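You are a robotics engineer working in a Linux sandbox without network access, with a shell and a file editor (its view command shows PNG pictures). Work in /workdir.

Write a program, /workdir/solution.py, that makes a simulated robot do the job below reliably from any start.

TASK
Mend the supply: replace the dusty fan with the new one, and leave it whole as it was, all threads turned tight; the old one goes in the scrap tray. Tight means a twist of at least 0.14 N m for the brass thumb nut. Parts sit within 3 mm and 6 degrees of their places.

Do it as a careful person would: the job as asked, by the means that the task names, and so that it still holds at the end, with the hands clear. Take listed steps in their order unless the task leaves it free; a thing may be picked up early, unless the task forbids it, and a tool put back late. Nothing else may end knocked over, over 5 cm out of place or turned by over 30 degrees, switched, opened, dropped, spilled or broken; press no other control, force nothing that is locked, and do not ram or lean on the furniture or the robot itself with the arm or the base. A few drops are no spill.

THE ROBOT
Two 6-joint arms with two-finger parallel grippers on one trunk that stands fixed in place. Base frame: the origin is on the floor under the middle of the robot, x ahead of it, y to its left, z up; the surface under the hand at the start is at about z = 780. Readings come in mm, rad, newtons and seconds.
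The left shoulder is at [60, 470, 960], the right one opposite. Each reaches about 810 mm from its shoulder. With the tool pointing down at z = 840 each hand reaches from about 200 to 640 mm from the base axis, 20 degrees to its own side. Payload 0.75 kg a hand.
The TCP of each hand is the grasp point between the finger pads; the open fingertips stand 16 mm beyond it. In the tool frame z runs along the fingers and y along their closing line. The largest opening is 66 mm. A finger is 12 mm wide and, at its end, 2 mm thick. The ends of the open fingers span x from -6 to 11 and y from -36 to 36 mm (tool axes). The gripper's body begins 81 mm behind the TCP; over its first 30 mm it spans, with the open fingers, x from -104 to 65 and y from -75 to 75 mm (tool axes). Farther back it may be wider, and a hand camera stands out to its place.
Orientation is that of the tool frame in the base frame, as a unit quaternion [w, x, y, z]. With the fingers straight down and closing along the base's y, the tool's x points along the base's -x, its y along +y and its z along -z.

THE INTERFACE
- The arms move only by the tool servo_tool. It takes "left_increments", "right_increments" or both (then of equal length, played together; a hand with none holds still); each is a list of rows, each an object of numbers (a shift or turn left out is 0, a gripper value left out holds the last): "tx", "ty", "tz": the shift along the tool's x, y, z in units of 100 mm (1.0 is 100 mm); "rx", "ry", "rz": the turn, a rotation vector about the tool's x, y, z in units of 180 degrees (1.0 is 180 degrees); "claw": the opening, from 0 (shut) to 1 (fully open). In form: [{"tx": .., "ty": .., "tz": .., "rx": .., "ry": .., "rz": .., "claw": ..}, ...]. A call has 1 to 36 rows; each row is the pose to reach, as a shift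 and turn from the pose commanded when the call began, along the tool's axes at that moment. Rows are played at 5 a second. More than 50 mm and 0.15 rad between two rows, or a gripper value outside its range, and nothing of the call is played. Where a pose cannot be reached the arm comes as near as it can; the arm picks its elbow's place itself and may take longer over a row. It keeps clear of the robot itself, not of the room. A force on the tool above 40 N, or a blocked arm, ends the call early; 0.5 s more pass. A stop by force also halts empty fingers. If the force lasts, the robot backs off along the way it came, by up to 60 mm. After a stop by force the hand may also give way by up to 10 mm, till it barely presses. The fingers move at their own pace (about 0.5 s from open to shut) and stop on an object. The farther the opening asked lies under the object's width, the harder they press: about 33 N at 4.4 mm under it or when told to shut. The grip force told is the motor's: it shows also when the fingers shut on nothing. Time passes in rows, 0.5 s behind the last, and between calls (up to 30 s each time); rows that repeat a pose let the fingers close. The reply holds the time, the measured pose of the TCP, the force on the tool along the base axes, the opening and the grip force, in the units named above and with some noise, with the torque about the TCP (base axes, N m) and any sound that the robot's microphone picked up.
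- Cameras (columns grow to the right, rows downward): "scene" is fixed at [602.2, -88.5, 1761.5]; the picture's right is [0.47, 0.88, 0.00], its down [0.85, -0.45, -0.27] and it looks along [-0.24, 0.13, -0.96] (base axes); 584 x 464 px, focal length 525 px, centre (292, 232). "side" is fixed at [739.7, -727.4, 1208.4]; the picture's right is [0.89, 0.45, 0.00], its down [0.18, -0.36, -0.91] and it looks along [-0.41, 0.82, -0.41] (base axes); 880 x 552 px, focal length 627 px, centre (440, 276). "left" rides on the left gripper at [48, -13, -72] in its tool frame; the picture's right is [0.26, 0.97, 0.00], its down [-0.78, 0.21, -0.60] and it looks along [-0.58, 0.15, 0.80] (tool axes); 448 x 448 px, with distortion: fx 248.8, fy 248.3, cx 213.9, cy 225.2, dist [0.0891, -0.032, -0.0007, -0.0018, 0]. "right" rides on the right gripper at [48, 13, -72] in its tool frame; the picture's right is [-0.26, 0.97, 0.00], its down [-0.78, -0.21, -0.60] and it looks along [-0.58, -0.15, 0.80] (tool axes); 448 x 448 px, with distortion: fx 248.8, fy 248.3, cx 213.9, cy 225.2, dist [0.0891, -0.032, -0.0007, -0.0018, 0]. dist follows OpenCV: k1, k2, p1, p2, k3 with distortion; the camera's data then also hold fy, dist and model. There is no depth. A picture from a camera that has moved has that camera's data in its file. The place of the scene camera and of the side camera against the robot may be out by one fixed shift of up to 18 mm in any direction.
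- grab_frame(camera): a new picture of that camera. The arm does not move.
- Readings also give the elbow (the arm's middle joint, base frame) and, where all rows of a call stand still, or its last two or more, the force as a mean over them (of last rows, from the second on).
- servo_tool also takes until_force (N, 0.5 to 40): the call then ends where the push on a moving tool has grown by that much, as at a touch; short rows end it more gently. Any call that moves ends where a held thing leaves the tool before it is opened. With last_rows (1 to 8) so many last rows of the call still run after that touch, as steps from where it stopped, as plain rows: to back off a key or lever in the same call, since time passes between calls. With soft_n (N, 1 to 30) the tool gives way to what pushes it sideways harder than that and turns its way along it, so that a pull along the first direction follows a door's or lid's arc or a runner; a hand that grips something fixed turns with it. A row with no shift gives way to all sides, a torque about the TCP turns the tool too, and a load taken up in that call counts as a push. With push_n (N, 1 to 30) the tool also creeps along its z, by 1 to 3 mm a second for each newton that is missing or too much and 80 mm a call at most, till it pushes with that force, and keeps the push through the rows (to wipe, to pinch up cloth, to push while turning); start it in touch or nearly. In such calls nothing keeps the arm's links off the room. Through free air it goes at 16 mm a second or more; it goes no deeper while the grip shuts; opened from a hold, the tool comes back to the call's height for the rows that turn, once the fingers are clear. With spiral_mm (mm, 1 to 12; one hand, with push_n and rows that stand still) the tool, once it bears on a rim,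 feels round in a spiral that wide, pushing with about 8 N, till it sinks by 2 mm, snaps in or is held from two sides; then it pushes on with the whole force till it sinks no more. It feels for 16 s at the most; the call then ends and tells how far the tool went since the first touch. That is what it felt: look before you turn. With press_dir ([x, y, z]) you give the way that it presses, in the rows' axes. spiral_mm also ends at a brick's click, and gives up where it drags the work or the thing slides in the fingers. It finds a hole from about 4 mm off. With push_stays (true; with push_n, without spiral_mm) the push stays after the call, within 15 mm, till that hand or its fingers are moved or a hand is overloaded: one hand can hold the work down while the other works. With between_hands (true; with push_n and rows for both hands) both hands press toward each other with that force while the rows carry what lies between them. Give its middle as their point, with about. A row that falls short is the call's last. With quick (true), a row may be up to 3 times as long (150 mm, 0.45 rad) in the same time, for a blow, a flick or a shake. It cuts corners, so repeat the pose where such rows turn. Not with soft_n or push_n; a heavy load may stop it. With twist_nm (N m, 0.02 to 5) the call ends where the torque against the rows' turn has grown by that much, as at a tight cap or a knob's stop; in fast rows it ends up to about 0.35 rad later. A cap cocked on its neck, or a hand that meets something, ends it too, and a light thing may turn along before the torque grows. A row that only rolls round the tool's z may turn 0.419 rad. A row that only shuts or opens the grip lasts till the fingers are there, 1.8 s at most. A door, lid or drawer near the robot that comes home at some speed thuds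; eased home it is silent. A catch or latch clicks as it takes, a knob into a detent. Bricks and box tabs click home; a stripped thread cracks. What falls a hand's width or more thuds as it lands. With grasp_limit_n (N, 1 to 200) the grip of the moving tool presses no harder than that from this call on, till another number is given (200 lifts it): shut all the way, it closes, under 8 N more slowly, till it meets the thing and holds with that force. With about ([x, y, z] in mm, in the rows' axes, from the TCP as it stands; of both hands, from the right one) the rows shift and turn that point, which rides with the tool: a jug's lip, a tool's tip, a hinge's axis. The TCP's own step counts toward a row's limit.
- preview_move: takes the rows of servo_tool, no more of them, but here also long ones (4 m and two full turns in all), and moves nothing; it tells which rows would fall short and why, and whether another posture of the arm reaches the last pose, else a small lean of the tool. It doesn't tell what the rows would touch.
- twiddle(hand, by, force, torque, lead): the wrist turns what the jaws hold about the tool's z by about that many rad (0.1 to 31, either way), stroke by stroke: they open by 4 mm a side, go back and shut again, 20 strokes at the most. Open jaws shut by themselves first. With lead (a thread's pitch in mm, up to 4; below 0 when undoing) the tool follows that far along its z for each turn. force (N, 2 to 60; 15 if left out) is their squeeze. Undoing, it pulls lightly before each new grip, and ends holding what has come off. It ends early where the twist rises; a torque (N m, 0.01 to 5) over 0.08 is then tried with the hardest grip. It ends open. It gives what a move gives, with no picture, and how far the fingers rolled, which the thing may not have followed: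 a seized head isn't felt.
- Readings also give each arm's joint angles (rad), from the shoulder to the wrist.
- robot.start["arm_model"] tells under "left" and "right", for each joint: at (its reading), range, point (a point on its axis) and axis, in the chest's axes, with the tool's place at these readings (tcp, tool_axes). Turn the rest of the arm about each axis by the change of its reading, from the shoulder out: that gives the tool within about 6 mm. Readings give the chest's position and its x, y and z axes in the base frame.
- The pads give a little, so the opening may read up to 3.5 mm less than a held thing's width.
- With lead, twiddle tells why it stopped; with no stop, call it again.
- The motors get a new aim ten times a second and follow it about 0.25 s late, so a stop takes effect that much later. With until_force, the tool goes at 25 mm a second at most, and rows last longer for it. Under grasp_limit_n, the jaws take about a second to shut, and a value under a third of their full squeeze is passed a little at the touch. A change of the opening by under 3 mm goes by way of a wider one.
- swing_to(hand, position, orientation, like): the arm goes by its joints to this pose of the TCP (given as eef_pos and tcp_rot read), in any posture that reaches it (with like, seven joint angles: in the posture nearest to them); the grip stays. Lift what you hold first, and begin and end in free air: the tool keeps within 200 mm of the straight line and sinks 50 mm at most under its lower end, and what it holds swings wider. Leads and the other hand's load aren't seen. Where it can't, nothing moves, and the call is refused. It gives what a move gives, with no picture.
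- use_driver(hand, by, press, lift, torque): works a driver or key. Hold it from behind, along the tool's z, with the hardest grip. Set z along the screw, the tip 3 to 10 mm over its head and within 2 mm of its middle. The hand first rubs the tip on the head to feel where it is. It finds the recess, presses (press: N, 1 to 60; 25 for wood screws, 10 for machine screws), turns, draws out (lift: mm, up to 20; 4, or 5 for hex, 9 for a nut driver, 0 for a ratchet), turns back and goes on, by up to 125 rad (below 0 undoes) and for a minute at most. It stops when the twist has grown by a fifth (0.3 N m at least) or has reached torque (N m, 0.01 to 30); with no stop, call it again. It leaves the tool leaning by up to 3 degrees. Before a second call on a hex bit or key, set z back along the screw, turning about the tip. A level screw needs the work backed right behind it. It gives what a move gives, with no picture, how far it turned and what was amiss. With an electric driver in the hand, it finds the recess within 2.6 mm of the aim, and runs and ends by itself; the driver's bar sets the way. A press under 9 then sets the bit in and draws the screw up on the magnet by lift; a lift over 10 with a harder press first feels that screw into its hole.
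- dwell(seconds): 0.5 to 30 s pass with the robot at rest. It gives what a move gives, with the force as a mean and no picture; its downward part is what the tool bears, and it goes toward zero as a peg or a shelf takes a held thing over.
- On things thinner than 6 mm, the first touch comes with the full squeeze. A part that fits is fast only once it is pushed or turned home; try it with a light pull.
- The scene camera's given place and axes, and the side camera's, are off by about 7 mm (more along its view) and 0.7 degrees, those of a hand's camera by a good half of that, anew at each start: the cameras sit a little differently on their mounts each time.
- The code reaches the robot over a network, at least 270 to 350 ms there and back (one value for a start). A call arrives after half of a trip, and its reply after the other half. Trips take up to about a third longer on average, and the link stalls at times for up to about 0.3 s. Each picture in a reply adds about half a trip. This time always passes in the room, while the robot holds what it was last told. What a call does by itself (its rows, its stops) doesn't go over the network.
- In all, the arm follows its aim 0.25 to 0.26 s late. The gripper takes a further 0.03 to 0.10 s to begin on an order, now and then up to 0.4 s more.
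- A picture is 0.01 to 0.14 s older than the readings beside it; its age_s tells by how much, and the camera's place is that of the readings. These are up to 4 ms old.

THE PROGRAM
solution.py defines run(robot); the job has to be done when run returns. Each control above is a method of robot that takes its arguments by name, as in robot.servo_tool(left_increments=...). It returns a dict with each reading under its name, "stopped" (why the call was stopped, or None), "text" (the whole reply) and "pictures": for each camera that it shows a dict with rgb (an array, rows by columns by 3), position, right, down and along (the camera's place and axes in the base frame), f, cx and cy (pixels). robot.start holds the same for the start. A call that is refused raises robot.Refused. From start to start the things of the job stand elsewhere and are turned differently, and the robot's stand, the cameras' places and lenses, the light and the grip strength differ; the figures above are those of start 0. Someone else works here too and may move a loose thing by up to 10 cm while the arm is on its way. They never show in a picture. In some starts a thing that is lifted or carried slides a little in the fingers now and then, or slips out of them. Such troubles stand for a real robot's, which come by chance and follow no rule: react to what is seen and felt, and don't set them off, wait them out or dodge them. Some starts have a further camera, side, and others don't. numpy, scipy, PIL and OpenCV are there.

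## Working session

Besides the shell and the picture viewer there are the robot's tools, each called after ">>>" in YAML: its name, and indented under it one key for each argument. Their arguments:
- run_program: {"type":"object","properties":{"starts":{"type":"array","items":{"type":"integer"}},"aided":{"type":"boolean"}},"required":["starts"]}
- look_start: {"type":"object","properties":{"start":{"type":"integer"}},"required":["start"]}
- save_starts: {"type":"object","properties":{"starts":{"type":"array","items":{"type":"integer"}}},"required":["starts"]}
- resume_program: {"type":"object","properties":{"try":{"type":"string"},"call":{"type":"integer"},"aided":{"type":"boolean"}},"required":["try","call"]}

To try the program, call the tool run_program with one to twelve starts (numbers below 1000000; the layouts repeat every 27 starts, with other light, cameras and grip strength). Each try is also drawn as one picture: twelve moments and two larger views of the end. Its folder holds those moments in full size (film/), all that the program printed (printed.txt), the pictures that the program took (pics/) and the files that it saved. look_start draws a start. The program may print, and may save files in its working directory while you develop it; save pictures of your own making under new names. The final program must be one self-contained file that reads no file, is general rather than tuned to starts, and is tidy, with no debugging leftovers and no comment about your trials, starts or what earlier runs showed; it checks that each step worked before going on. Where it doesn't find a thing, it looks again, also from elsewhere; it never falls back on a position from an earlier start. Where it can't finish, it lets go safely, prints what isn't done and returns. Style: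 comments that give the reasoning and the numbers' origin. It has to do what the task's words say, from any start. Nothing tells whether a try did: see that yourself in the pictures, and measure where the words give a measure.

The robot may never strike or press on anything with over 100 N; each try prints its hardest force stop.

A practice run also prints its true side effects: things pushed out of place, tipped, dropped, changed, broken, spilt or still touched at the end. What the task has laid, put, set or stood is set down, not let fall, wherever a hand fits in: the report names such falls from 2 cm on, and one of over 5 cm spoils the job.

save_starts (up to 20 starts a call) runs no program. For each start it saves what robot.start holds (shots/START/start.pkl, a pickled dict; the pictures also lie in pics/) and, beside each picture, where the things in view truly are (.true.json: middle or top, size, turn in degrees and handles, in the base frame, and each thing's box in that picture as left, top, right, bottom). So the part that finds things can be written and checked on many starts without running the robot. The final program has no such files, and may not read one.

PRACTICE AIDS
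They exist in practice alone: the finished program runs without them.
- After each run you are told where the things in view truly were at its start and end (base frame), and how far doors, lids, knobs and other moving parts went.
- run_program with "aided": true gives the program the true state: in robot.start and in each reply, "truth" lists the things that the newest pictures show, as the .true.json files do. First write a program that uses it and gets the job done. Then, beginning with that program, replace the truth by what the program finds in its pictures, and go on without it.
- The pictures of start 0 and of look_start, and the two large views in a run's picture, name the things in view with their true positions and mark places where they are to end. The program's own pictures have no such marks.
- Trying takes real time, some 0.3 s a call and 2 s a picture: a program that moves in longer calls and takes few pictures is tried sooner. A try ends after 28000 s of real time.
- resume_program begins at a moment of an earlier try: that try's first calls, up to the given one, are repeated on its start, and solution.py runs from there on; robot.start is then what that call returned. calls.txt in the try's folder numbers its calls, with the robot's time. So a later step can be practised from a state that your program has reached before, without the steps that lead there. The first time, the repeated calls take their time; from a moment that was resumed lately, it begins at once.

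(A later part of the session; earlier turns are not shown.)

```bash
cd /workdir && cat src/a_head.py src/d_kin.py src/e_arm.py
```

```text
import collections
import itertools

import cv2
import numpy as np
from scipy.spatial.transform import Rotation


# ---------------------------------------------------------------------------------------------
# Rigid motions.  Poses are 4 x 4 matrices, lengths are in mm.
# ---------------------------------------------------------------------------------------------

def pose(R=None, p=(0, 0, 0)):
    T = np.eye(4)
    if R is not None:
        T[:3, :3] = R
    T[:3, 3] = p
    return T


def shift(x, y, z):
    return pose(None, (x, y, z))


def rot(vector):
    return cv2.Rodrigues(np.asarray(vector, float))[0]


def rotvec(R):
    return Rotation.from_matrix(R[:3, :3]).as_rotvec()


def flat(x, y, z, yaw):
    """Pose of a thing that lies level, turned by yaw (rad) about the vertical."""
    return pose(rot((0, 0, yaw)), (x, y, z))


def inv(T):
    return pose(T[:3, :3].T, -T[:3, :3].T @ T[:3, 3])


def apply(T, points):
    return np.asarray(points, float) @ T[:3, :3].T + T[:3, 3]


def small(T):
    """The six numbers (shift, rotation vector) of a pose."""
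    return np.concatenate([T[:3, 3], rotvec(T)])


def from_small(v):
    return pose(rot(v[3:]), v[:3])


def yaw_of(T):
    return np.arctan2(T[1, 0], T[0, 0])


def tilt_of(T):
    """Angle (degrees) between a pose's z and the z of the frame that it is given in."""
    return np.degrees(np.arccos(np.clip(T[2, 2], -1, 1)))


def wrap(angle, period=2 * np.pi):
    return (angle + period / 2) % period - period / 2


def norm(v):
    return float(np.linalg.norm(v))


def unit(v):
    v = np.asarray(v, float)
    return v / np.maximum(np.linalg.norm(v, axis=-1, keepdims=True), 1e-9)


# ---------------------------------------------------------------------------------------------
# The arm's kinematics
# ---------------------------------------------------------------------------------------------

class Chain:
    """Forward and inverse kinematics of one arm, from the model that the robot gives."""

    def __init__(self, model, chest):
        self.used = [i for i, axis in enumerate(model["axis"]) if norm(axis) > 0.5]
        self.at = np.array(model["at"])[self.used]
        self.range = np.array(model["range"])[self.used]
        self.points = apply(chest, np.array(model["point"])[self.used])
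        self.axes = unit(np.array(model["axis"])[self.used] @ chest[:3, :3].T)
        u, _, vt = np.linalg.svd(np.array(model["tool_axes"]).T)
        self.tool = chest @ pose(u @ vt, model["tcp"])
        self.shoulder = self.points[1]
        self.span = norm(self.points[2] - self.points[1]) + norm(self.points[4] - self.points[2])
        upper, fore = self.points[2] - self.points[1], self.points[4] - self.points[2]
        self.straight = self.at[2] - np.arccos(unit(upper) @ unit(fore))    # the elbow's reading then
        self.hand_length = norm(self.tool[:3, 3] - self.points[4])

    def forward(self, q):
        """The tool's pose and the Jacobian (shift and turn in base axes for each joint)."""
        T, points, axes = np.eye(4), [], []
        for angle, point, axis in zip(q - self.at, self.points, self.axes):
            points.append(apply(T, point))
            axes.append(T[:3, :3] @ axis)
            R = rot(axis * angle)
            T = T @ pose(R, point - R @ point)
        T = T @ self.tool
        return T, np.hstack([np.cross(axes, T[:3, 3] - points), axes]).T

    def inverse(self, T, q):
        """The joint angles next to q that give the pose T (whatever their ranges), or None."""
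        q = np.array(q, float)
        for _ in range(40):
            now, jacobian = self.forward(q)
            error = difference(T, now)
            if norm(error[:3]) < 0.005 and norm(error[3:]) < 2e-5:
                return q
            step = np.linalg.lstsq(jacobian, error, rcond=None)[0]
            q += step * min(1, 0.3 / np.abs(step).max())
        return None

    def facing(self, T):
        """Joint angles to start from for the pose T: the waist and the hand are turned towards it."""
        def bearing(v):
            return np.arctan2(v[1], v[0])
        q = self.at.copy()
        turn = wrap(bearing(self.wrist(T) - self.shoulder) - bearing(self.wrist(self.tool) - self.shoulder))
        q[0] += turn * self.axes[0, 2]
        q[5] += wrap(yaw_of(T) - yaw_of(self.tool) - turn) * self.axes[5, 2]
        return q

    def wrist(self, T):
        return T[:3, 3] - self.hand_length * T[:3, 2]

    def slack(self, T):
        """By how many mm the arm could still stretch with the tool at T."""
        return self.span - norm(self.wrist(T) - self.shoulder)


def difference(A, B):
    """From pose B to pose A: the shift and the rotation vector, in the axes that they are given in."""
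    return np.concatenate([A[:3, 3] - B[:3, 3], rotvec(A[:3, :3] @ B[:3, :3].T)])


def moved(T, d):
    """The pose that lies by the difference d from T."""
    return pose(rot(d[3:]) @ T[:3, :3], T[:3, 3] + d[:3])


# ---------------------------------------------------------------------------------------------
# One arm: moving it, and knowing where its tool truly is
# ---------------------------------------------------------------------------------------------

class Trouble(Exception):
    """A step did not work, and the job cannot go on as planned."""


class Slipped(Trouble):
    """What a hand held has left its jaws."""

    def __init__(self, arm):
        super().__init__(f"the {arm.held.kind.name} slipped out of the {arm.side} hand")
        self.arm = arm


DOWN = pose(np.diag([-1.0, 1.0, -1.0]))     # the tool over a level frame, fingers down
TIP = 15.2
TICK = 2 * np.pi / 4096
MOST_ROLL = 3.03
# How far the aim must lead each joint (rad) before it turns, downwards and upwards in its angle.
LEAD = np.array([[-2.5, -28, -6, -3, -5, -3], [2.5, 4, 7, 3, 3, 3]]) / 1000
LEAD_ROOM = np.array([5, 16, 14, 10, 10, 10]) / 1000


class Arm:
    def __init__(self, robot, side, latest):
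        self.robot, self.side, self.latest = robot, side, latest
        chest = pose(np.array(latest["chest axes"]).T, latest["chest position"])
        self.chain = Chain(latest["arm_model"][side], chest)
        self.aim = self.read
        self.lead = LEAD.copy()
        self.error = np.zeros(6)                # from the read pose to the true one
        self.mount = inv(nominal_mount(side))   # the tool in the camera's frame
        self.mount_share = 0.0                  # how much of the fingers' outline speaks for that
        self.held, self.hold = None, None       # the part in the jaws, and its pose in the tool's frame

    def reading(self, name):
        return np.array(self.latest[f"{self.side}_{name}"], float)

    @property
    def read(self):
        w, x, y, z = self.reading("tcp_rot")
        return pose(Rotation.from_quat([x, y, z, w]).as_matrix(), self.reading("eef_pos"))

    @property
    def joints(self):
        return self.reading("joint angles")[self.chain.used]

    @property
    def gap(self):
        return float(self.reading("finger_gap"))

    @property
    def tool(self):
        return moved(self.read, self.error)

    @property
    def camera(self):
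        return self.tool @ inv(self.mount)

    def as_read(self, T):
        return moved(T, -self.error)

    def call(self, control, **arguments):
        reply = getattr(self.robot, control)(**arguments)
        self.latest.update(reply)
        return reply

    def play(self, aims, gap=None, **options):
        """Plays the poses as rows.  Gives why they did not all run, or None."""
        poses = []
        for aim in aims:
            before = poses[-1] if poses else self.aim
            step = small(inv(before) @ aim)
            rolls = norm(step[:5]) < 1e-3
            count = int(max(norm(step[:3]) / 49, norm(step[3:]) / (0.415 if rolls else 0.148))) + 1
            poses += [before @ from_small(step * k / count) for k in range(1, count + 1)]
        for first in range(0, len(poses), 36):
            batch = poses[first:first + 36]
            claw = {} if gap is None else {"claw": gap / FULL_GAP}
            steps = [small(inv(self.aim) @ aim) / np.repeat([100, np.pi], 3) for aim in batch]
            rows = [dict(zip(("tx", "ty", "tz", "rx", "ry", "rz"), step.tolist()), **claw) for step in steps]
            reply = self.call("servo_tool", **{f"{self.side}_increments": rows}, **options)
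            stop = reply["stopped"] or ("out of reach" if "out of reach" in reply["text"] else None)
            self.aim = self.read if stop else batch[-1]
            if self.held and self.gap < 2 * self.held.kind.half[0] - 6:
                raise Slipped(self)
            if stop:
                return stop
        return None

    @property
    def roll_sign(self):
        return float(np.sign(self.chain.axes[5] @ self.chain.tool[:3, 2]))

    @property
    def aims(self):
        """The angles that the joints are told to take."""
        aims = self.chain.inverse(self.aim, self.joints)
        return self.joints if aims is None else aims

    def pose_for(self, aims):
        aims = np.clip(aims, self.chain.range[:, 0] + 0.004, self.chain.range[:, 1] - 0.004)
        aims[2] = max(aims[2], self.chain.straight + 0.05)
        return self.chain.forward(aims)[0]

    def with_shoulder(self, lead):
        """The present aim, but with the shoulder's leading its angle by so much (rad)."""
        aims = self.aims
        aims[1] = self.joints[1] + lead
        return self.pose_for(aims)

    @property
    def resting(self):
        """An aim under which the arm stays where it is."""
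        return self.with_shoulder(self.lead[:, 1].mean())

    @property
    def bearing(self):
        """An aim under which the tool just begins to sink."""
        return self.with_shoulder(self.lead[1, 1])

    def follow(self, path, gap=None):
        """Runs through joint angles, each aim leading its joint in the way that it has to turn.

        The shoulder goes on creeping while its aim leads, so its lead is taken back at the end."""
        q, leads, rows = self.joints, self.aims - self.joints, []
        moving = np.ptp([q] + path, axis=0) > TICK / 2
        for angles in path:
            leads = np.select([moving & (angles > q + 1e-5), moving & (angles < q - 1e-5)], self.lead[::-1], leads)
            q = angles
            rows.append(self.pose_for(q + leads))
        leads[1] = self.lead[:, 1].mean()
        return self.play(rows + rows[-1:] * 2 + [self.pose_for(q + leads)], gap)

    def leaned(self, T):
        """The true pose T, leaning about its TCP no more than it takes to bring it within reach."""
        for _ in range(5):
            short = 3 - self.chain.slack(self.as_read(T))
            if short > 0:
                axis = np.cross(T[:3, 2], unit(self.chain.wrist(T) - self.chain.shoulder))
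                T = pose(rot(axis / (axis @ axis) * short / self.chain.hand_length) @ T[:3, :3], T[:3, 3])
        return T

    def way(self, goal, step):
        """Joint angles that lead to a pose in steps of at most so many mm, easing in and out.

        The wrist goes in a straight line, which stays within reach if both ends do, and the hand
        rolls whichever way keeps its last joint within range."""
        q = self.joints
        start, wrist = self.chain.forward(q)[0], self.chain.wrist
        swing = np.cross(start[:3, 2], goal[:3, 2])
        swing = unit(swing) * np.arctan2(norm(swing), start[:3, 2] @ goal[:3, 2])
        travel = max(norm(goal[:3, 3] - start[:3, 3]), norm(wrist(goal) - wrist(start)))
        roll = rotvec((rot(swing) @ start[:3, :3]).T @ goal[:3, :3])[2]
        count = int(np.ceil(1.25 * max(travel / step, norm(swing) / 0.1, min(abs(roll), 0.8) / 0.12, 0.1)))
        parts = np.arange(1, count + 1) / count
        parts -= 0.25 * np.sin(2 * np.pi * parts) / (2 * np.pi)
        path = []
        for t in parts:
            R = rot(swing * t) @ start[:3, :3]
            point = wrist(start) + t * (wrist(goal) - wrist(start)) + self.chain.hand_length * R[:, 2]
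            q = self.chain.inverse(pose(R, point), q)
            if q is None:
                raise Trouble(f"the {self.side} hand cannot reach {goal[:3, 3].round()}")
            path.append(q)
        roll = np.clip(wrap(q[5] + self.roll_sign * roll), -MOST_ROLL, MOST_ROLL) - q[5]
        # Rows that only roll may be three times as fast, so most of a long roll comes first.
        ahead = np.sign(roll) * max(abs(roll) - 0.1 * count, 0)
        ahead = ahead if abs(ahead) > 0.5 else 0.0
        ahead = np.clip(self.joints[5] + ahead, -MOST_ROLL, MOST_ROLL) - self.joints[5] if ahead else 0.0
        return ahead, [q + np.eye(6)[5] * (ahead + t * (roll - ahead)) for q, t in zip(path, parts)]

    def move(self, goal, gap=None, step=35, may_stop=False):
        """To a true pose, as near as the soft joints get at one go (2 to 3 mm)."""
        target = self.as_read(self.leaned(goal))
        ahead, path = self.way(target, step)
        stop = None
        if ahead:
            stop = self.play(self.roll_rows(self.resting, ahead * self.roll_sign), gap)
            path = self.way(target, step)[1]
        stop = stop or self.follow(path, gap)
        if stop and not may_stop:
            raise Trouble(f"the {self.side} hand was stopped: {stop}")
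        return stop

    def raise_by(self, height, step, **options):
        return self.move(shift(0, 0, height) @ self.tool, step=step, **options)

    def turn_joints(self, change, learn=True):
        """A small move by the joints, which also learns the lead that each one needs."""
        before = self.joints
        stop = self.follow([before + change])
        if learn and not stop:
            for j in np.flatnonzero(np.abs(change) > TICK / 2):
                way, short = int(change[j] > 0), before[j] + change[j] - self.joints[j]
                if (self.joints[j] - before[j]) * np.sign(change[j]) < TICK / 2:
                    short = np.sign(change[j]) * max(1.5 * abs(short), 3 * TICK)
                self.lead[way, j] += 0.5 * short
                self.lead[1 - way, j] += 0.2 * short
            self.lead = np.clip(self.lead, LEAD - LEAD_ROOM, LEAD + LEAD_ROOM)

    def tap(self, down):
        """Lowers (or lifts) the tool by a few mm with the shoulder alone; gives how far it went."""
        change, before = np.zeros(6), self.read[2, 3]
        change[1] = -down / self.chain.forward(self.joints)[1][2, 1]
        self.turn_joints(change, learn=False)
        return before - self.read[2, 3]

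    def correct(self, d, height, learn=True):
        """Moves the tool by a few mm, with as few joints as will do.

        Every joint that turns stops up to 1 mm off at the tool.  The waist and the wrist's pitch
        are the finest, and the shoulder alone moves the tool almost straight up or down; the price
        is a third of a degree of tilt for each mm along the arm."""
        jacobian = self.chain.forward(self.joints)[1]
        joints = [0, 4, 5] + ([1] if abs(d[2]) > height else [])
        rows = [0, 1, 5] + ([2] if abs(d[2]) > height else [])
        change = np.zeros(6)
        change[joints] = np.linalg.solve(jacobian[np.ix_(rows, joints)], d[rows])
        self.turn_joints(change, learn)

    def roll_rows(self, start, angle):
        count = int(np.ceil(abs(angle) / 0.41))
        return [start @ flat(0, 0, 0, angle * k / count) for k in range(1, count + 1)]

    @property
    def roll(self):
        """The last joint's angle; it grows as a nut is screwed in."""
        return self.joints[5] * self.roll_sign

    def roll_to(self, roll, start, gap):
        """Sets the jaws at the aim start, and then turns the last joint alone."""
        rows = self.roll_rows(start, roll - self.roll)
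        stop = self.play([start] * 2 + rows + rows[-1:], gap)
        if stop:
            raise Trouble(f"the {self.side} hand was stopped: {stop}")

    def touch_down(self, most):
        """Taps downwards till two taps in a row find the way blocked; gives whether they did."""
        lowest = self.read[2, 3] - most
        while self.read[2, 3] > lowest:
            if self.tap(3.5) < 1.2 and self.tap(4.5) < 1.5:
                return True
        return False

    def set_gap(self, gap):
        self.play([self.resting] * 3, gap)

    def grip(self, part, place):
        """Shuts the jaws on a part that lies at this place.  They centre it and square it up."""
        hold = inv(self.tool) @ (self.in_line(place) if part.kind.round else place)
        self.set_gap(0)
        if abs(self.gap - 2 * part.kind.half[0] + 1) > 4:
            self.set_gap(part.kind.opening)
            raise Trouble(f"the {self.side} hand missed the {part.kind.name}")
        across = hold[:3, np.abs(hold[1, :2]).argmax()]
        middle = apply(hold, (0, 0, part.kind.pads)) * [1, 0, 1]
        R = rot(np.cross(across, [0, np.sign(across[1]), 0])) @ hold[:3, :3]
        self.held, self.hold = part, pose(R, middle) @ shift(0, 0, -part.kind.pads)

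    def let_go(self, gap):
        self.held = None
        self.set_gap(gap)

    def in_line(self, T):
        """The level pose at T's position that is turned as the hand is."""
        return flat(*T[:3, 3], np.arctan2(-self.tool[0, 1], self.tool[1, 1]))

    def swing(self, T):
        """To a pose by the robot's own joint move, after which the aim is known exactly."""
        x, y, z, w = Rotation.from_matrix(T[:3, :3]).as_quat()
        like = np.zeros(7)
        like[self.chain.used] = self.chain.inverse(T, self.chain.facing(T))
        self.call("swing_to", hand=self.side, position=T[:3, 3].tolist(), orientation=[w, x, y, z],
                  like=like.tolist())
        self.aim = T

    def picture(self):
        view = View(self.robot.grab_frame(camera=self.side)["pictures"][self.side])
        if self.mount_share < 0.97 and self.gap > FULL_GAP - 3:
            self.calibrate(view)
        return view

    def calibrate(self, view):
        """Finds the tool in the camera's frame from the outline of the open fingers."""
        edges, nominal = finger_edges(self.gap), inv(nominal_mount(self.side))
        depths = [shift(0, 0, depth) @ nominal for depth in range(-12, 13, 3)]
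        found = Chart(view, shift(*nominal[:3, 3]), 100).search(edges, depths, 10, 5)
        for rough in [self.mount] + found:
            fit = fit_edges(view, edges, rough, (5, 5, 5, 0.3, 0.3, 0.3), reaches=(10, 6, 3, 2, 1.5), prior=nominal)
            if fit.share() > max(self.mount_share, 0.8):
                self.mount, self.mount_share = fit.T, fit.share()

    def fingers(self):
        return [apply(self.mount, solid) for solid in finger_solids(self.gap)]

    def in_front(self):
        """What hides the things beyond the hand from its camera."""
        held = [apply(self.mount @ self.hold, self.held.kind.solid(1.5))] if self.held else []
        return self.fingers() + held

    def sees(self, T, height):
        """The place of a level thing at a known height that is seen at T in the camera's frame.

        That it is level and how high it lies tell how far the arm's readings are off."""
        self.error[3:] = rotvec(rot(np.cross((self.camera @ T)[:3, 2], [0, 0, 1])) @ rot(self.error[3:]))
        self.error[2] += height - (self.camera @ T)[2, 3]
        seen = self.camera @ T
        return flat(*seen[:3, 3], yaw_of(seen))
```

```bash
cd /workdir && cat src/d_parts.py src/f_lid.py src/g_scene.py src/h_bench.py
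```

```text
class Kind:
    """A kind of loose thing.  Its origin is the middle of its underside."""

    def __init__(self, name, half, height, edges, symmetry, pads=None):
        self.name, self.half, self.height, self.symmetry = name, np.broadcast_to(half, 2), height, symmetry
        self.edges_from = edges if callable(edges) else lambda eye: edges
        self.pads = pads        # how far over its underside the middle of the finger pads goes
        self.round = symmetry == 0
        self.opening = 32.0 if self.round else FULL_GAP

    def solid(self, margin):
        if self.round:
            return drum((0, 0, 0), self.half[0] + margin, -margin, self.height + margin)
        x, y = self.half + margin
        return box(-x, x, -y, y, -margin, self.height + margin)

    def refined(self, view, T, hidden, sigma, prior):
        fit = fit_edges(view, self.edges_from(inv(T)[:3, 3]), T, sigma, hidden, prior=prior)
        marks = [fit.share(group) for group in set(fit.edges.group) - {"skirt", "bar"}
                 if np.sum(fit.edges.group == group) >= 8]
        fit.score = (np.mean(marks) + min(marks)) / 2 if marks and fit.count >= 20 else 0.0
        return fit

    def fits(self, view, guess, hidden, doubt, sigma, turn):
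        """Fits near the guess: first from the guess itself, then from a search within doubt (mm)
        and turn (degrees) of it.  sigma is as for fit_edges."""
        yield self.refined(view, guess, hidden, sigma, guess)
        edges = self.edges_from(inv(guess)[:3, 3])
        turns = [0] if self.round else np.radians(np.linspace(-turn, turn, 1 + 2 * int(np.ceil(turn / 5))))
        poses = [guess @ flat(0, 0, rise * sigma[2], angle) for angle in turns for rise in (-1, 0, 1)]
        chart = Chart(view, guess @ shift(0, 0, self.height), doubt + 1.8 * self.half[0] + 10, hidden)
        found = [self.refined(view, T, hidden, sigma, T) for T in chart.search(edges, poses, doubt, 5)]
        yield from sorted(found, key=lambda fit: -fit.score)


def label_print(view, T):
    """The print on the hub of a fan at T in the camera's frame, ready to be correlated."""
    x, y = np.meshgrid(*[np.linspace(-9, 9, 37)] * 2)
    grey = view.sample(view.project(apply(T, np.stack([x, y, 0 * x + FAN_HEIGHT - 0.5], -1)))).mean(2)
    inside = np.hypot(x, y) < 8.6
    ink = cv2.GaussianBlur(np.where(inside, np.median(grey[inside]) - grey, 0), (0, 0), 1.2)
    return inside * (ink - ink[inside].mean()) / (ink[inside].std() * np.sqrt(inside.sum()) + 1e-9)


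NUT = Kind("thumb nut", NUT_RADIUS, NUT_HEIGHT, nut_edges, 0, pads=8.5)
GUARD = Kind("guard", HALF, GUARD_HEIGHT, guard_edges(), 4, pads=7.0)
OLD_FAN = Kind("dusty fan", HALF, FAN_HEIGHT, fan_edges(ANY), 4, pads=10.0)
NEW_FAN = Kind("new fan", HALF, FAN_HEIGHT, fan_edges(BLUER), 4, pads=10.0)
TRAY = Kind("scrap tray", TRAY_HALF, TRAY_HEIGHT, tray_edges, 2)

# ---------------------------------------------------------------------------------------------
# The supply in a hand camera's picture
# ---------------------------------------------------------------------------------------------

def slot_pattern(view, T, hidden):
    """How well the picture's light and dark match the eight slots (a correlation), if they show.

    The edges alone fit nearly as well one slot further on; the plain lid at both ends tells."""
    x, y = np.meshgrid(np.arange(-72, -8, 3), np.arange(-24, 25, 8))
    pixels = view.project(apply(T, np.stack([x, y, 0 * x], -1))).reshape(-1, 2)
    light = ((x % 6 != 0) | (x < -66) | (x > -24)).ravel()
    seen = view.inside(pixels) & (view.sample(pixels, hidden.astype(np.float32)) < 0.01)
    if min(np.sum(seen & light), np.sum(seen & ~light)) < 4:
        return None
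    return float(np.corrcoef(view.sample(pixels)[seen].sum(1) + 1e-6 * light[seen], light[seen])[0, 1])


class Supply:
    """The supply's lid and what is mounted on it at present."""

    def __init__(self, place):
        self.place = place          # the lid's middle in the base frame
        self.parts = [OLD_FAN, GUARD]
        self.nuts = {0, 1}

    @property
    def height(self):
        return sum(part.height for part in self.parts)

    def at(self, point, z, yaw=0.0):
        """The tool's pose, fingers down, over a point of the lid."""
        return self.place @ flat(point[0], point[1], z, yaw) @ DOWN

    def edges_in(self, view, T, in_front):
        """The edges that can be seen with the lid at T, and the mask of what hides the lid."""
        upright = [drum(stud, NUT_RADIUS + 1, 26, 46) if i in self.nuts else drum(stud, 3, self.height, STUD_HEIGHT)
                   for i, stud in enumerate(STUDS)]
        above = in_front + [apply(T, solid) for solid in upright]
        if not self.parts:
            hidden = view.mask(above)
            return LID.joined(OPENING, shift(*SEAT), "top").visible(view, T, hidden), hidden
        hidden = view.mask(above + [apply(T, box(-1, 51, -26, 26, 0, self.height + 1))])
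        seat = shift(SEAT[0], 0, self.height - self.parts[-1].height)
        top = self.parts[-1].edges_from(None).visible(view, T @ seat, view.mask(above))
        return LID.visible(view, T, hidden).joined(top, seat, "top"), hidden

    def refined(self, view, T, in_front, reaches):
        edges, hidden = self.edges_in(view, T, in_front)
        fit = fit_edges(view, edges, T, (20, 20, 20, 5, 5, 5), reaches=reaches)
        marks = [fit.share(*groups) for groups in (("slot",), ("outline", "screw", "slot end"), ("top",))
                 if np.isin(fit.edges.group, groups).sum() >= 15]
        pattern = slot_pattern(view, fit.T, hidden)
        marks += [] if pattern is None else [pattern]
        fit.score = float(np.mean(marks)) if len(marks) >= 2 and fit.count >= 60 else 0.0
        return fit

    def fit(self, view, guess, in_front, doubt):
        """The lid in the camera's frame; doubt (mm) is how far it may lie from the guess."""
        best = self.refined(view, guess, in_front, (4, 3, 2, 1.5))
        for T in self.other_guesses(view, guess, in_front, doubt) if best.score < 0.8 else ():
            best = max(best, self.refined(view, T, in_front, (6, 4, 3, 2, 1.5)), key=lambda fit: fit.score)
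            if best.score >= 0.8:
                break
        return self.refined(view, best.T, in_front, (2, 1.5))

    def other_guesses(self, view, guess, in_front, doubt):
        edges = self.edges_in(view, guess, in_front)[0]
        turns = np.radians(np.arange(-1, 1.1, 0.25 if doubt > 15 else 0.5) * (12 if doubt > 15 else 5))
        rises = np.arange(-1, 1.1, 0.25) * min(doubt, 20)
        poses = [guess @ shift(*SEAT) @ flat(0, 0, rise, turn) @ shift(*-SEAT) for turn in turns for rise in rises]
        lists = []
        for part, height in ((edges.group != "top", 0), (edges.group == "top", self.height)):
            if part.sum() > 30:
                chart = Chart(view, guess @ shift(0, 0, height), 100 + doubt, view.mask(in_front))
                lists.append(chart.search(edges.where(part), poses, doubt, 4))
        return [T for rank in zip(*lists) for T in rank]

# ---------------------------------------------------------------------------------------------
# The overview from the scene camera: good to about 25 mm, enough to aim a hand camera
# ---------------------------------------------------------------------------------------------

CELL = 2.5
MAP_X, MAP_Y = np.meshgrid(np.arange(150, 850, CELL), np.arange(-600, 600, CELL))


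def table_map(view, height):
    """The picture redrawn on the level plane at this height over the table; black where it ends."""
    pixels = view.project(apply(inv(view.given), np.stack([MAP_X, MAP_Y, 0 * MAP_X + TABLE_Z + height], -1)))
    return view.sample(pixels), view.inside(pixels)


def within(x, y, half_x, half_y):
    return (np.abs(x) < half_x) & (np.abs(y) < half_y)


def supply_pattern(x, y):
    """In blue light the grey lid is bright, its slots less so, the wood dim and the fan dark."""
    return np.select([within(x - SEAT[0], y, 26, 26), within(x + 45, y, 22, 28), within(x, y, *LID_HALF)],
                     [0.25, 0.75, 1.0], 0.45)


def fan_pattern(x, y):
    return within(x, y, HALF, HALF) * np.where(np.hypot(x, y) > 21, 1.0, 0.5)


def tray_pattern(x, y):
    return within(x, y, *TRAY_HALF) * 1.0


def best_match(image, pattern, half, period, least):
    """Where a pattern shows most strongly with a correlation of at least this much, or None."""
    count = int(half / CELL)
    x, y = np.meshgrid(*[np.arange(-count, count + 1) * CELL] * 2)
    best = (0, None)
    for yaw in np.radians(np.arange(0, period, 4)):
        c, s = np.cos(yaw), np.sin(yaw)
        template = cv2.GaussianBlur(pattern(c * x + s * y, c * y - s * x).astype(np.float32), (0, 0), 0.7)
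        likeness = cv2.matchTemplate(image, template, cv2.TM_CCOEFF_NORMED)
        strength = cv2.matchTemplate(image, template, cv2.TM_CCOEFF) * (likeness > least) * likeness ** 4
        row, column = np.array(np.unravel_index(strength.argmax(), strength.shape)) + count
        if strength.max() > best[0]:
            best = (strength.max(), flat(MAP_X[row, column], MAP_Y[row, column], TABLE_Z, yaw))
    return best[1]


def shades(rgb):
    """Colours without their brightness, so that shadows do not count."""
    return rgb / (rgb.sum(-1, keepdims=True) + 0.05)


def supply_in_scene(view):
    place = best_match(table_map(view, LID_HEIGHT)[0][..., 2].copy(), supply_pattern, 90, 360, 0.55)
    return None if place is None else place @ shift(0, 0, LID_HEIGHT)


def new_fan_in_scene(view):
    shade = shades(table_map(view, FAN_HEIGHT)[0])
    return best_match(shade[..., 2] - shade[..., 0], fan_pattern, 40, 90, 0.6)


def tray_in_scene(view):
    shade = shades(table_map(view, 20)[0])
    return best_match(shade[..., 0] - shade[..., 1], tray_pattern, 90, 180, 0.6)


def bare_table(view):
    """For each cell of the map, the distance (mm) to anything that is not bare table.

    The floor has nearly the wood's colour, but not its grain."""
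    rgb, seen = table_map(view, 0)
    light = np.log(rgb.sum(2) + 0.05)
    grain = np.abs(cv2.GaussianBlur(light, (0, 0), 0.7) - cv2.GaussianBlur(light, (0, 0), 2))
    grain = cv2.medianBlur(np.clip(grain * 2000, 0, 255).astype(np.uint8), 11)
    shade = cv2.GaussianBlur(shades(rgb), (0, 0), 1.5)
    middle = seen & within(MAP_X - 500, MAP_Y, 130, 280)
    brown = seen & (np.linalg.norm(shade - np.median(shade[middle], 0), axis=2) < 0.06)
    wood = (brown & (grain > 0.4 * np.median(grain[middle & brown]))).astype(np.uint8)
    wood = cv2.morphologyEx(cv2.medianBlur(wood, 7), cv2.MORPH_OPEN, np.ones((19, 19)))
    top = cv2.fillConvexPoly(np.zeros_like(wood), cv2.convexHull(cv2.findNonZero(wood)), 1)
    bare = cv2.medianBlur(top * brown, 5)
    return cv2.distanceTransform(np.pad(bare, 1), cv2.DIST_L2, 5)[1:-1, 1:-1] * CELL

# ---------------------------------------------------------------------------------------------
# What lies where, and how a part can be taken from one place to another
# ---------------------------------------------------------------------------------------------

PADS = np.array([1.0, 0.0, 10.0])
QUARTERS = np.arange(4) * np.pi / 2
ACROSS = QUARTERS[1::2]     # the jaws close along the lid's length


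def grasp(kind, yaw, lean=0.0):
    """The tool's pose in a part's frame.  Leaning about the closing line keeps the pads flat on it."""
    return flat(0, 0, kind.pads, yaw) @ DOWN @ pose(rot((0, np.radians(lean), 0))) @ shift(*-PADS)


def lattice(xs, ys, zs):
    return np.stack(np.meshgrid(xs, ys, zs), -1).reshape(-1, 3).astype(float)


def hand_points(side, gap):
    """Points on the gripper's body and camera and, if a gap is given, on the fingers."""
    rail = lattice(np.linspace(-30, 30, 5), np.linspace(-75, 75, 9), [-74, -111])
    housing = lattice(np.linspace(-104, -45, 4), [-25, 0, 25], [-86, -111])
    points = [rail, housing, apply(nominal_mount(side), lattice([-12, 12], [-12, 12], [2, -20]))]
    for solid in finger_solids(gap) if gap else ():
        points += [solid[:8:2] + t * (solid[8::2] - solid[:8:2]) for t in np.linspace(0, 1.2, 7)]
    return np.vstack(points)


def roll_at(arm, T):
    """The angle of the arm's last joint with the tool at T."""
    q = arm.chain.inverse(arm.as_read(arm.leaned(T)), arm.chain.facing(T))
    return np.inf if q is None else wrap(q[5])


Route = collections.namedtuple("Route", "arm grasp goal cost")


class Part:
    def __init__(self, kind, place=None):
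        self.kind = kind
        self.place = place      # where it was last seen lying; None while it is mounted or held


class Bench:
    def __init__(self, supply, tray, new_fan, bare):
        self.supply, self.tray, self.new_fan = Supply(supply), Part(TRAY, tray), Part(NEW_FAN, new_fan)
        self.old_fan, self.guard, self.nuts = Part(OLD_FAN), Part(GUARD), [Part(NUT), Part(NUT)]
        self.bare = bare
        self.offset = np.zeros(3)       # from the scene camera's places to the hand camera's

    def loose(self, but=()):
        return [part for part in [self.tray, self.new_fan, self.old_fan, self.guard] + self.nuts
                if part.place is not None and part not in but]

    def room(self, points, but=()):
        """The least distance from some points to the things on the table."""
        lid, nuts = self.supply.place, self.supply.nuts
        boxes = [(lid, LID_HALF, 0), (lid @ shift(*SEAT), HALF, self.supply.height)]
        boxes += [(lid @ shift(*stud), *((NUT_RADIUS, 45) if i in nuts else (4, STUD_HEIGHT)))
                  for i, stud in enumerate(STUDS)]
        boxes += [(part.place, part.kind.half, part.kind.height) for part in self.loose(but)]
        least = np.inf
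        for place, half, top in boxes:
            local = apply(inv(place), points)
            outside = np.maximum(np.column_stack([np.abs(local[:, :2]) - half, local[:, 2] - top]), 0)
            least = np.minimum(least, np.linalg.norm(outside, axis=1))
        return least

    def clearance(self, arm, T, part, on_table=True):
        """The room (mm) round the hand at T; 0 if it cannot stand there or cannot rise from there."""
        if (min(arm.chain.slack(arm.as_read(shift(0, 0, z) @ T)) for z in (0, 45)) < 8
                or abs(roll_at(arm, T)) > MOST_ROLL - 0.2):
            return 0
        body = apply(T, hand_points(arm.side, None))
        points = apply(T, hand_points(arm.side, part.kind.opening)) if on_table else body
        return min(body[:, 2].min() - TABLE_Z - 6, self.room(points, [part]).min())

    def takes(self, part, place, arms, most_lean, quarters=QUARTERS):
        """The ways to take a part that lies at this place; a degree of lean costs 1."""
        for arm, lean, yaw in itertools.product(arms, np.arange(-most_lean, most_lean + 1, 4), quarters):
            G = grasp(part.kind, yaw, lean)
            room = self.clearance(arm, place @ G, part)
            if room > 3:
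                yield Route(arm, G, None, abs(lean) + abs(roll_at(arm, place @ G)) + 3 * max(14 - room, 0))

    def cheapest(self, part, takes, goals, costs, on_table=True, accept=lambda goal: True):
        """Of the ways to take a part and the goals for it, the pair that costs least; or None."""
        order, options = np.argsort(costs), []
        for arm, G, _, cost in takes:
            wrists = goals[order, :3, :3] @ arm.chain.wrist(G) + goals[order, :3, 3] + (0, 0, 45)
            near = np.linalg.norm(wrists - arm.chain.shoulder, axis=1) < arm.chain.span - 14
            options += [Route(arm, G, goals[i], cost + costs[i]) for i in order[near][:200]]
        for route in sorted(options, key=lambda route: route.cost)[:1500]:
            if self.clearance(route.arm, route.goal @ route.grasp, part, on_table) > 9 and accept(route.goal):
                return route
        return None

    def onto_table(self, part, source, takes, taker, quarters=QUARTERS):
        """A route to a free place where the arm called taker can take the part again, or else as
        far towards that arm as may be."""
        free = self.bare[::4, ::4] > part.kind.half[0] + 20
        points = np.column_stack([MAP_X[::4, ::4][free], MAP_Y[::4, ::4][free], np.full(free.sum(), TABLE_Z)])
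        points += self.offset
        room = np.minimum(self.room(points, [part]), self.bare[::4, ::4][free] + 10) - part.kind.half[0]
        points, room = points[room > 28], room[room > 28]
        wrists = points + (0, 0, taker.chain.hand_length + 60)
        slack = taker.chain.span - np.linalg.norm(wrists - taker.chain.shoulder, axis=1)
        costs = (0.7 * np.maximum(45 - slack, 0) + 20 * (slack < 20) + 0.5 * np.maximum(slack - 250, 0)
                 + 0.3 * np.maximum(55 - room, 0) + 0.03 * np.linalg.norm(points - source[:3, 3], axis=1))
        if part not in (self.old_fan, self.new_fan):
            # Nuts and guard keep out of the fans' way: the strip that both arms reach, and the
            # room for a leaning hand.
            costs += 0.1 * np.maximum(130 - np.abs(points[:, 1]), 0)
            for other in self.loose([self.guard] + self.nuts):
                costs += 0.1 * np.maximum(170 - np.linalg.norm(points - other.place[:3, 3], axis=1), 0)
        turns = np.radians([0, 45, -45, 90, -90, 135, -135, 180])
        goals = np.repeat([[flat(0, 0, 0, yaw_of(source) + turn) for turn in turns]], len(points), 0)
        goals[..., :3, 3] = points[:, None]
        costs = costs[:, None] + np.abs(turns)

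        def accept(goal):
            far = taker.chain.slack(goal @ shift(0, 0, 60) @ DOWN) < 20
            return any(take.cost < (40 if far else 4) for take in self.takes(part, goal, [taker], 32 * far, quarters))
        arguments = (part, list(takes), goals.reshape(-1, 4, 4), costs.ravel())
        return self.cheapest(*arguments, accept=accept) or self.cheapest(*arguments)

    def into_tray(self, takes):
        """A route for the old fan; it lies square in the tray's middle if that can be reached."""
        places = list(itertools.product([0, 10, -10], [0, 6, -6], np.radians(np.arange(0, 360, 22.5))))
        goals = np.array([self.tray.place @ flat(x, y, TRAY_FLOOR, turn) for x, y, turn in places])
        costs = np.array([0.6 * np.hypot(x, y) + 3 * abs(wrap(turn, np.pi / 2)) for x, y, turn in places])
        return self.cheapest(self.old_fan, takes, goals, costs, on_table=False)

    def onto_supply(self, part, takes, point):
        """A route on to the studs, or None.  A nut can go on in any turn, the others in one only."""
        goal = self.supply.place @ shift(point[0], point[1], STUD_HEIGHT)
        routes = [take._replace(goal=goal) for take in takes if part.kind.round
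                  or (take.arm.chain.slack(take.arm.as_read(goal @ take.grasp)) > 0
                      and abs(roll_at(take.arm, goal @ take.grasp)) < MOST_ROLL - 0.2)]
        return min(routes, key=lambda route: route.cost, default=None)
```

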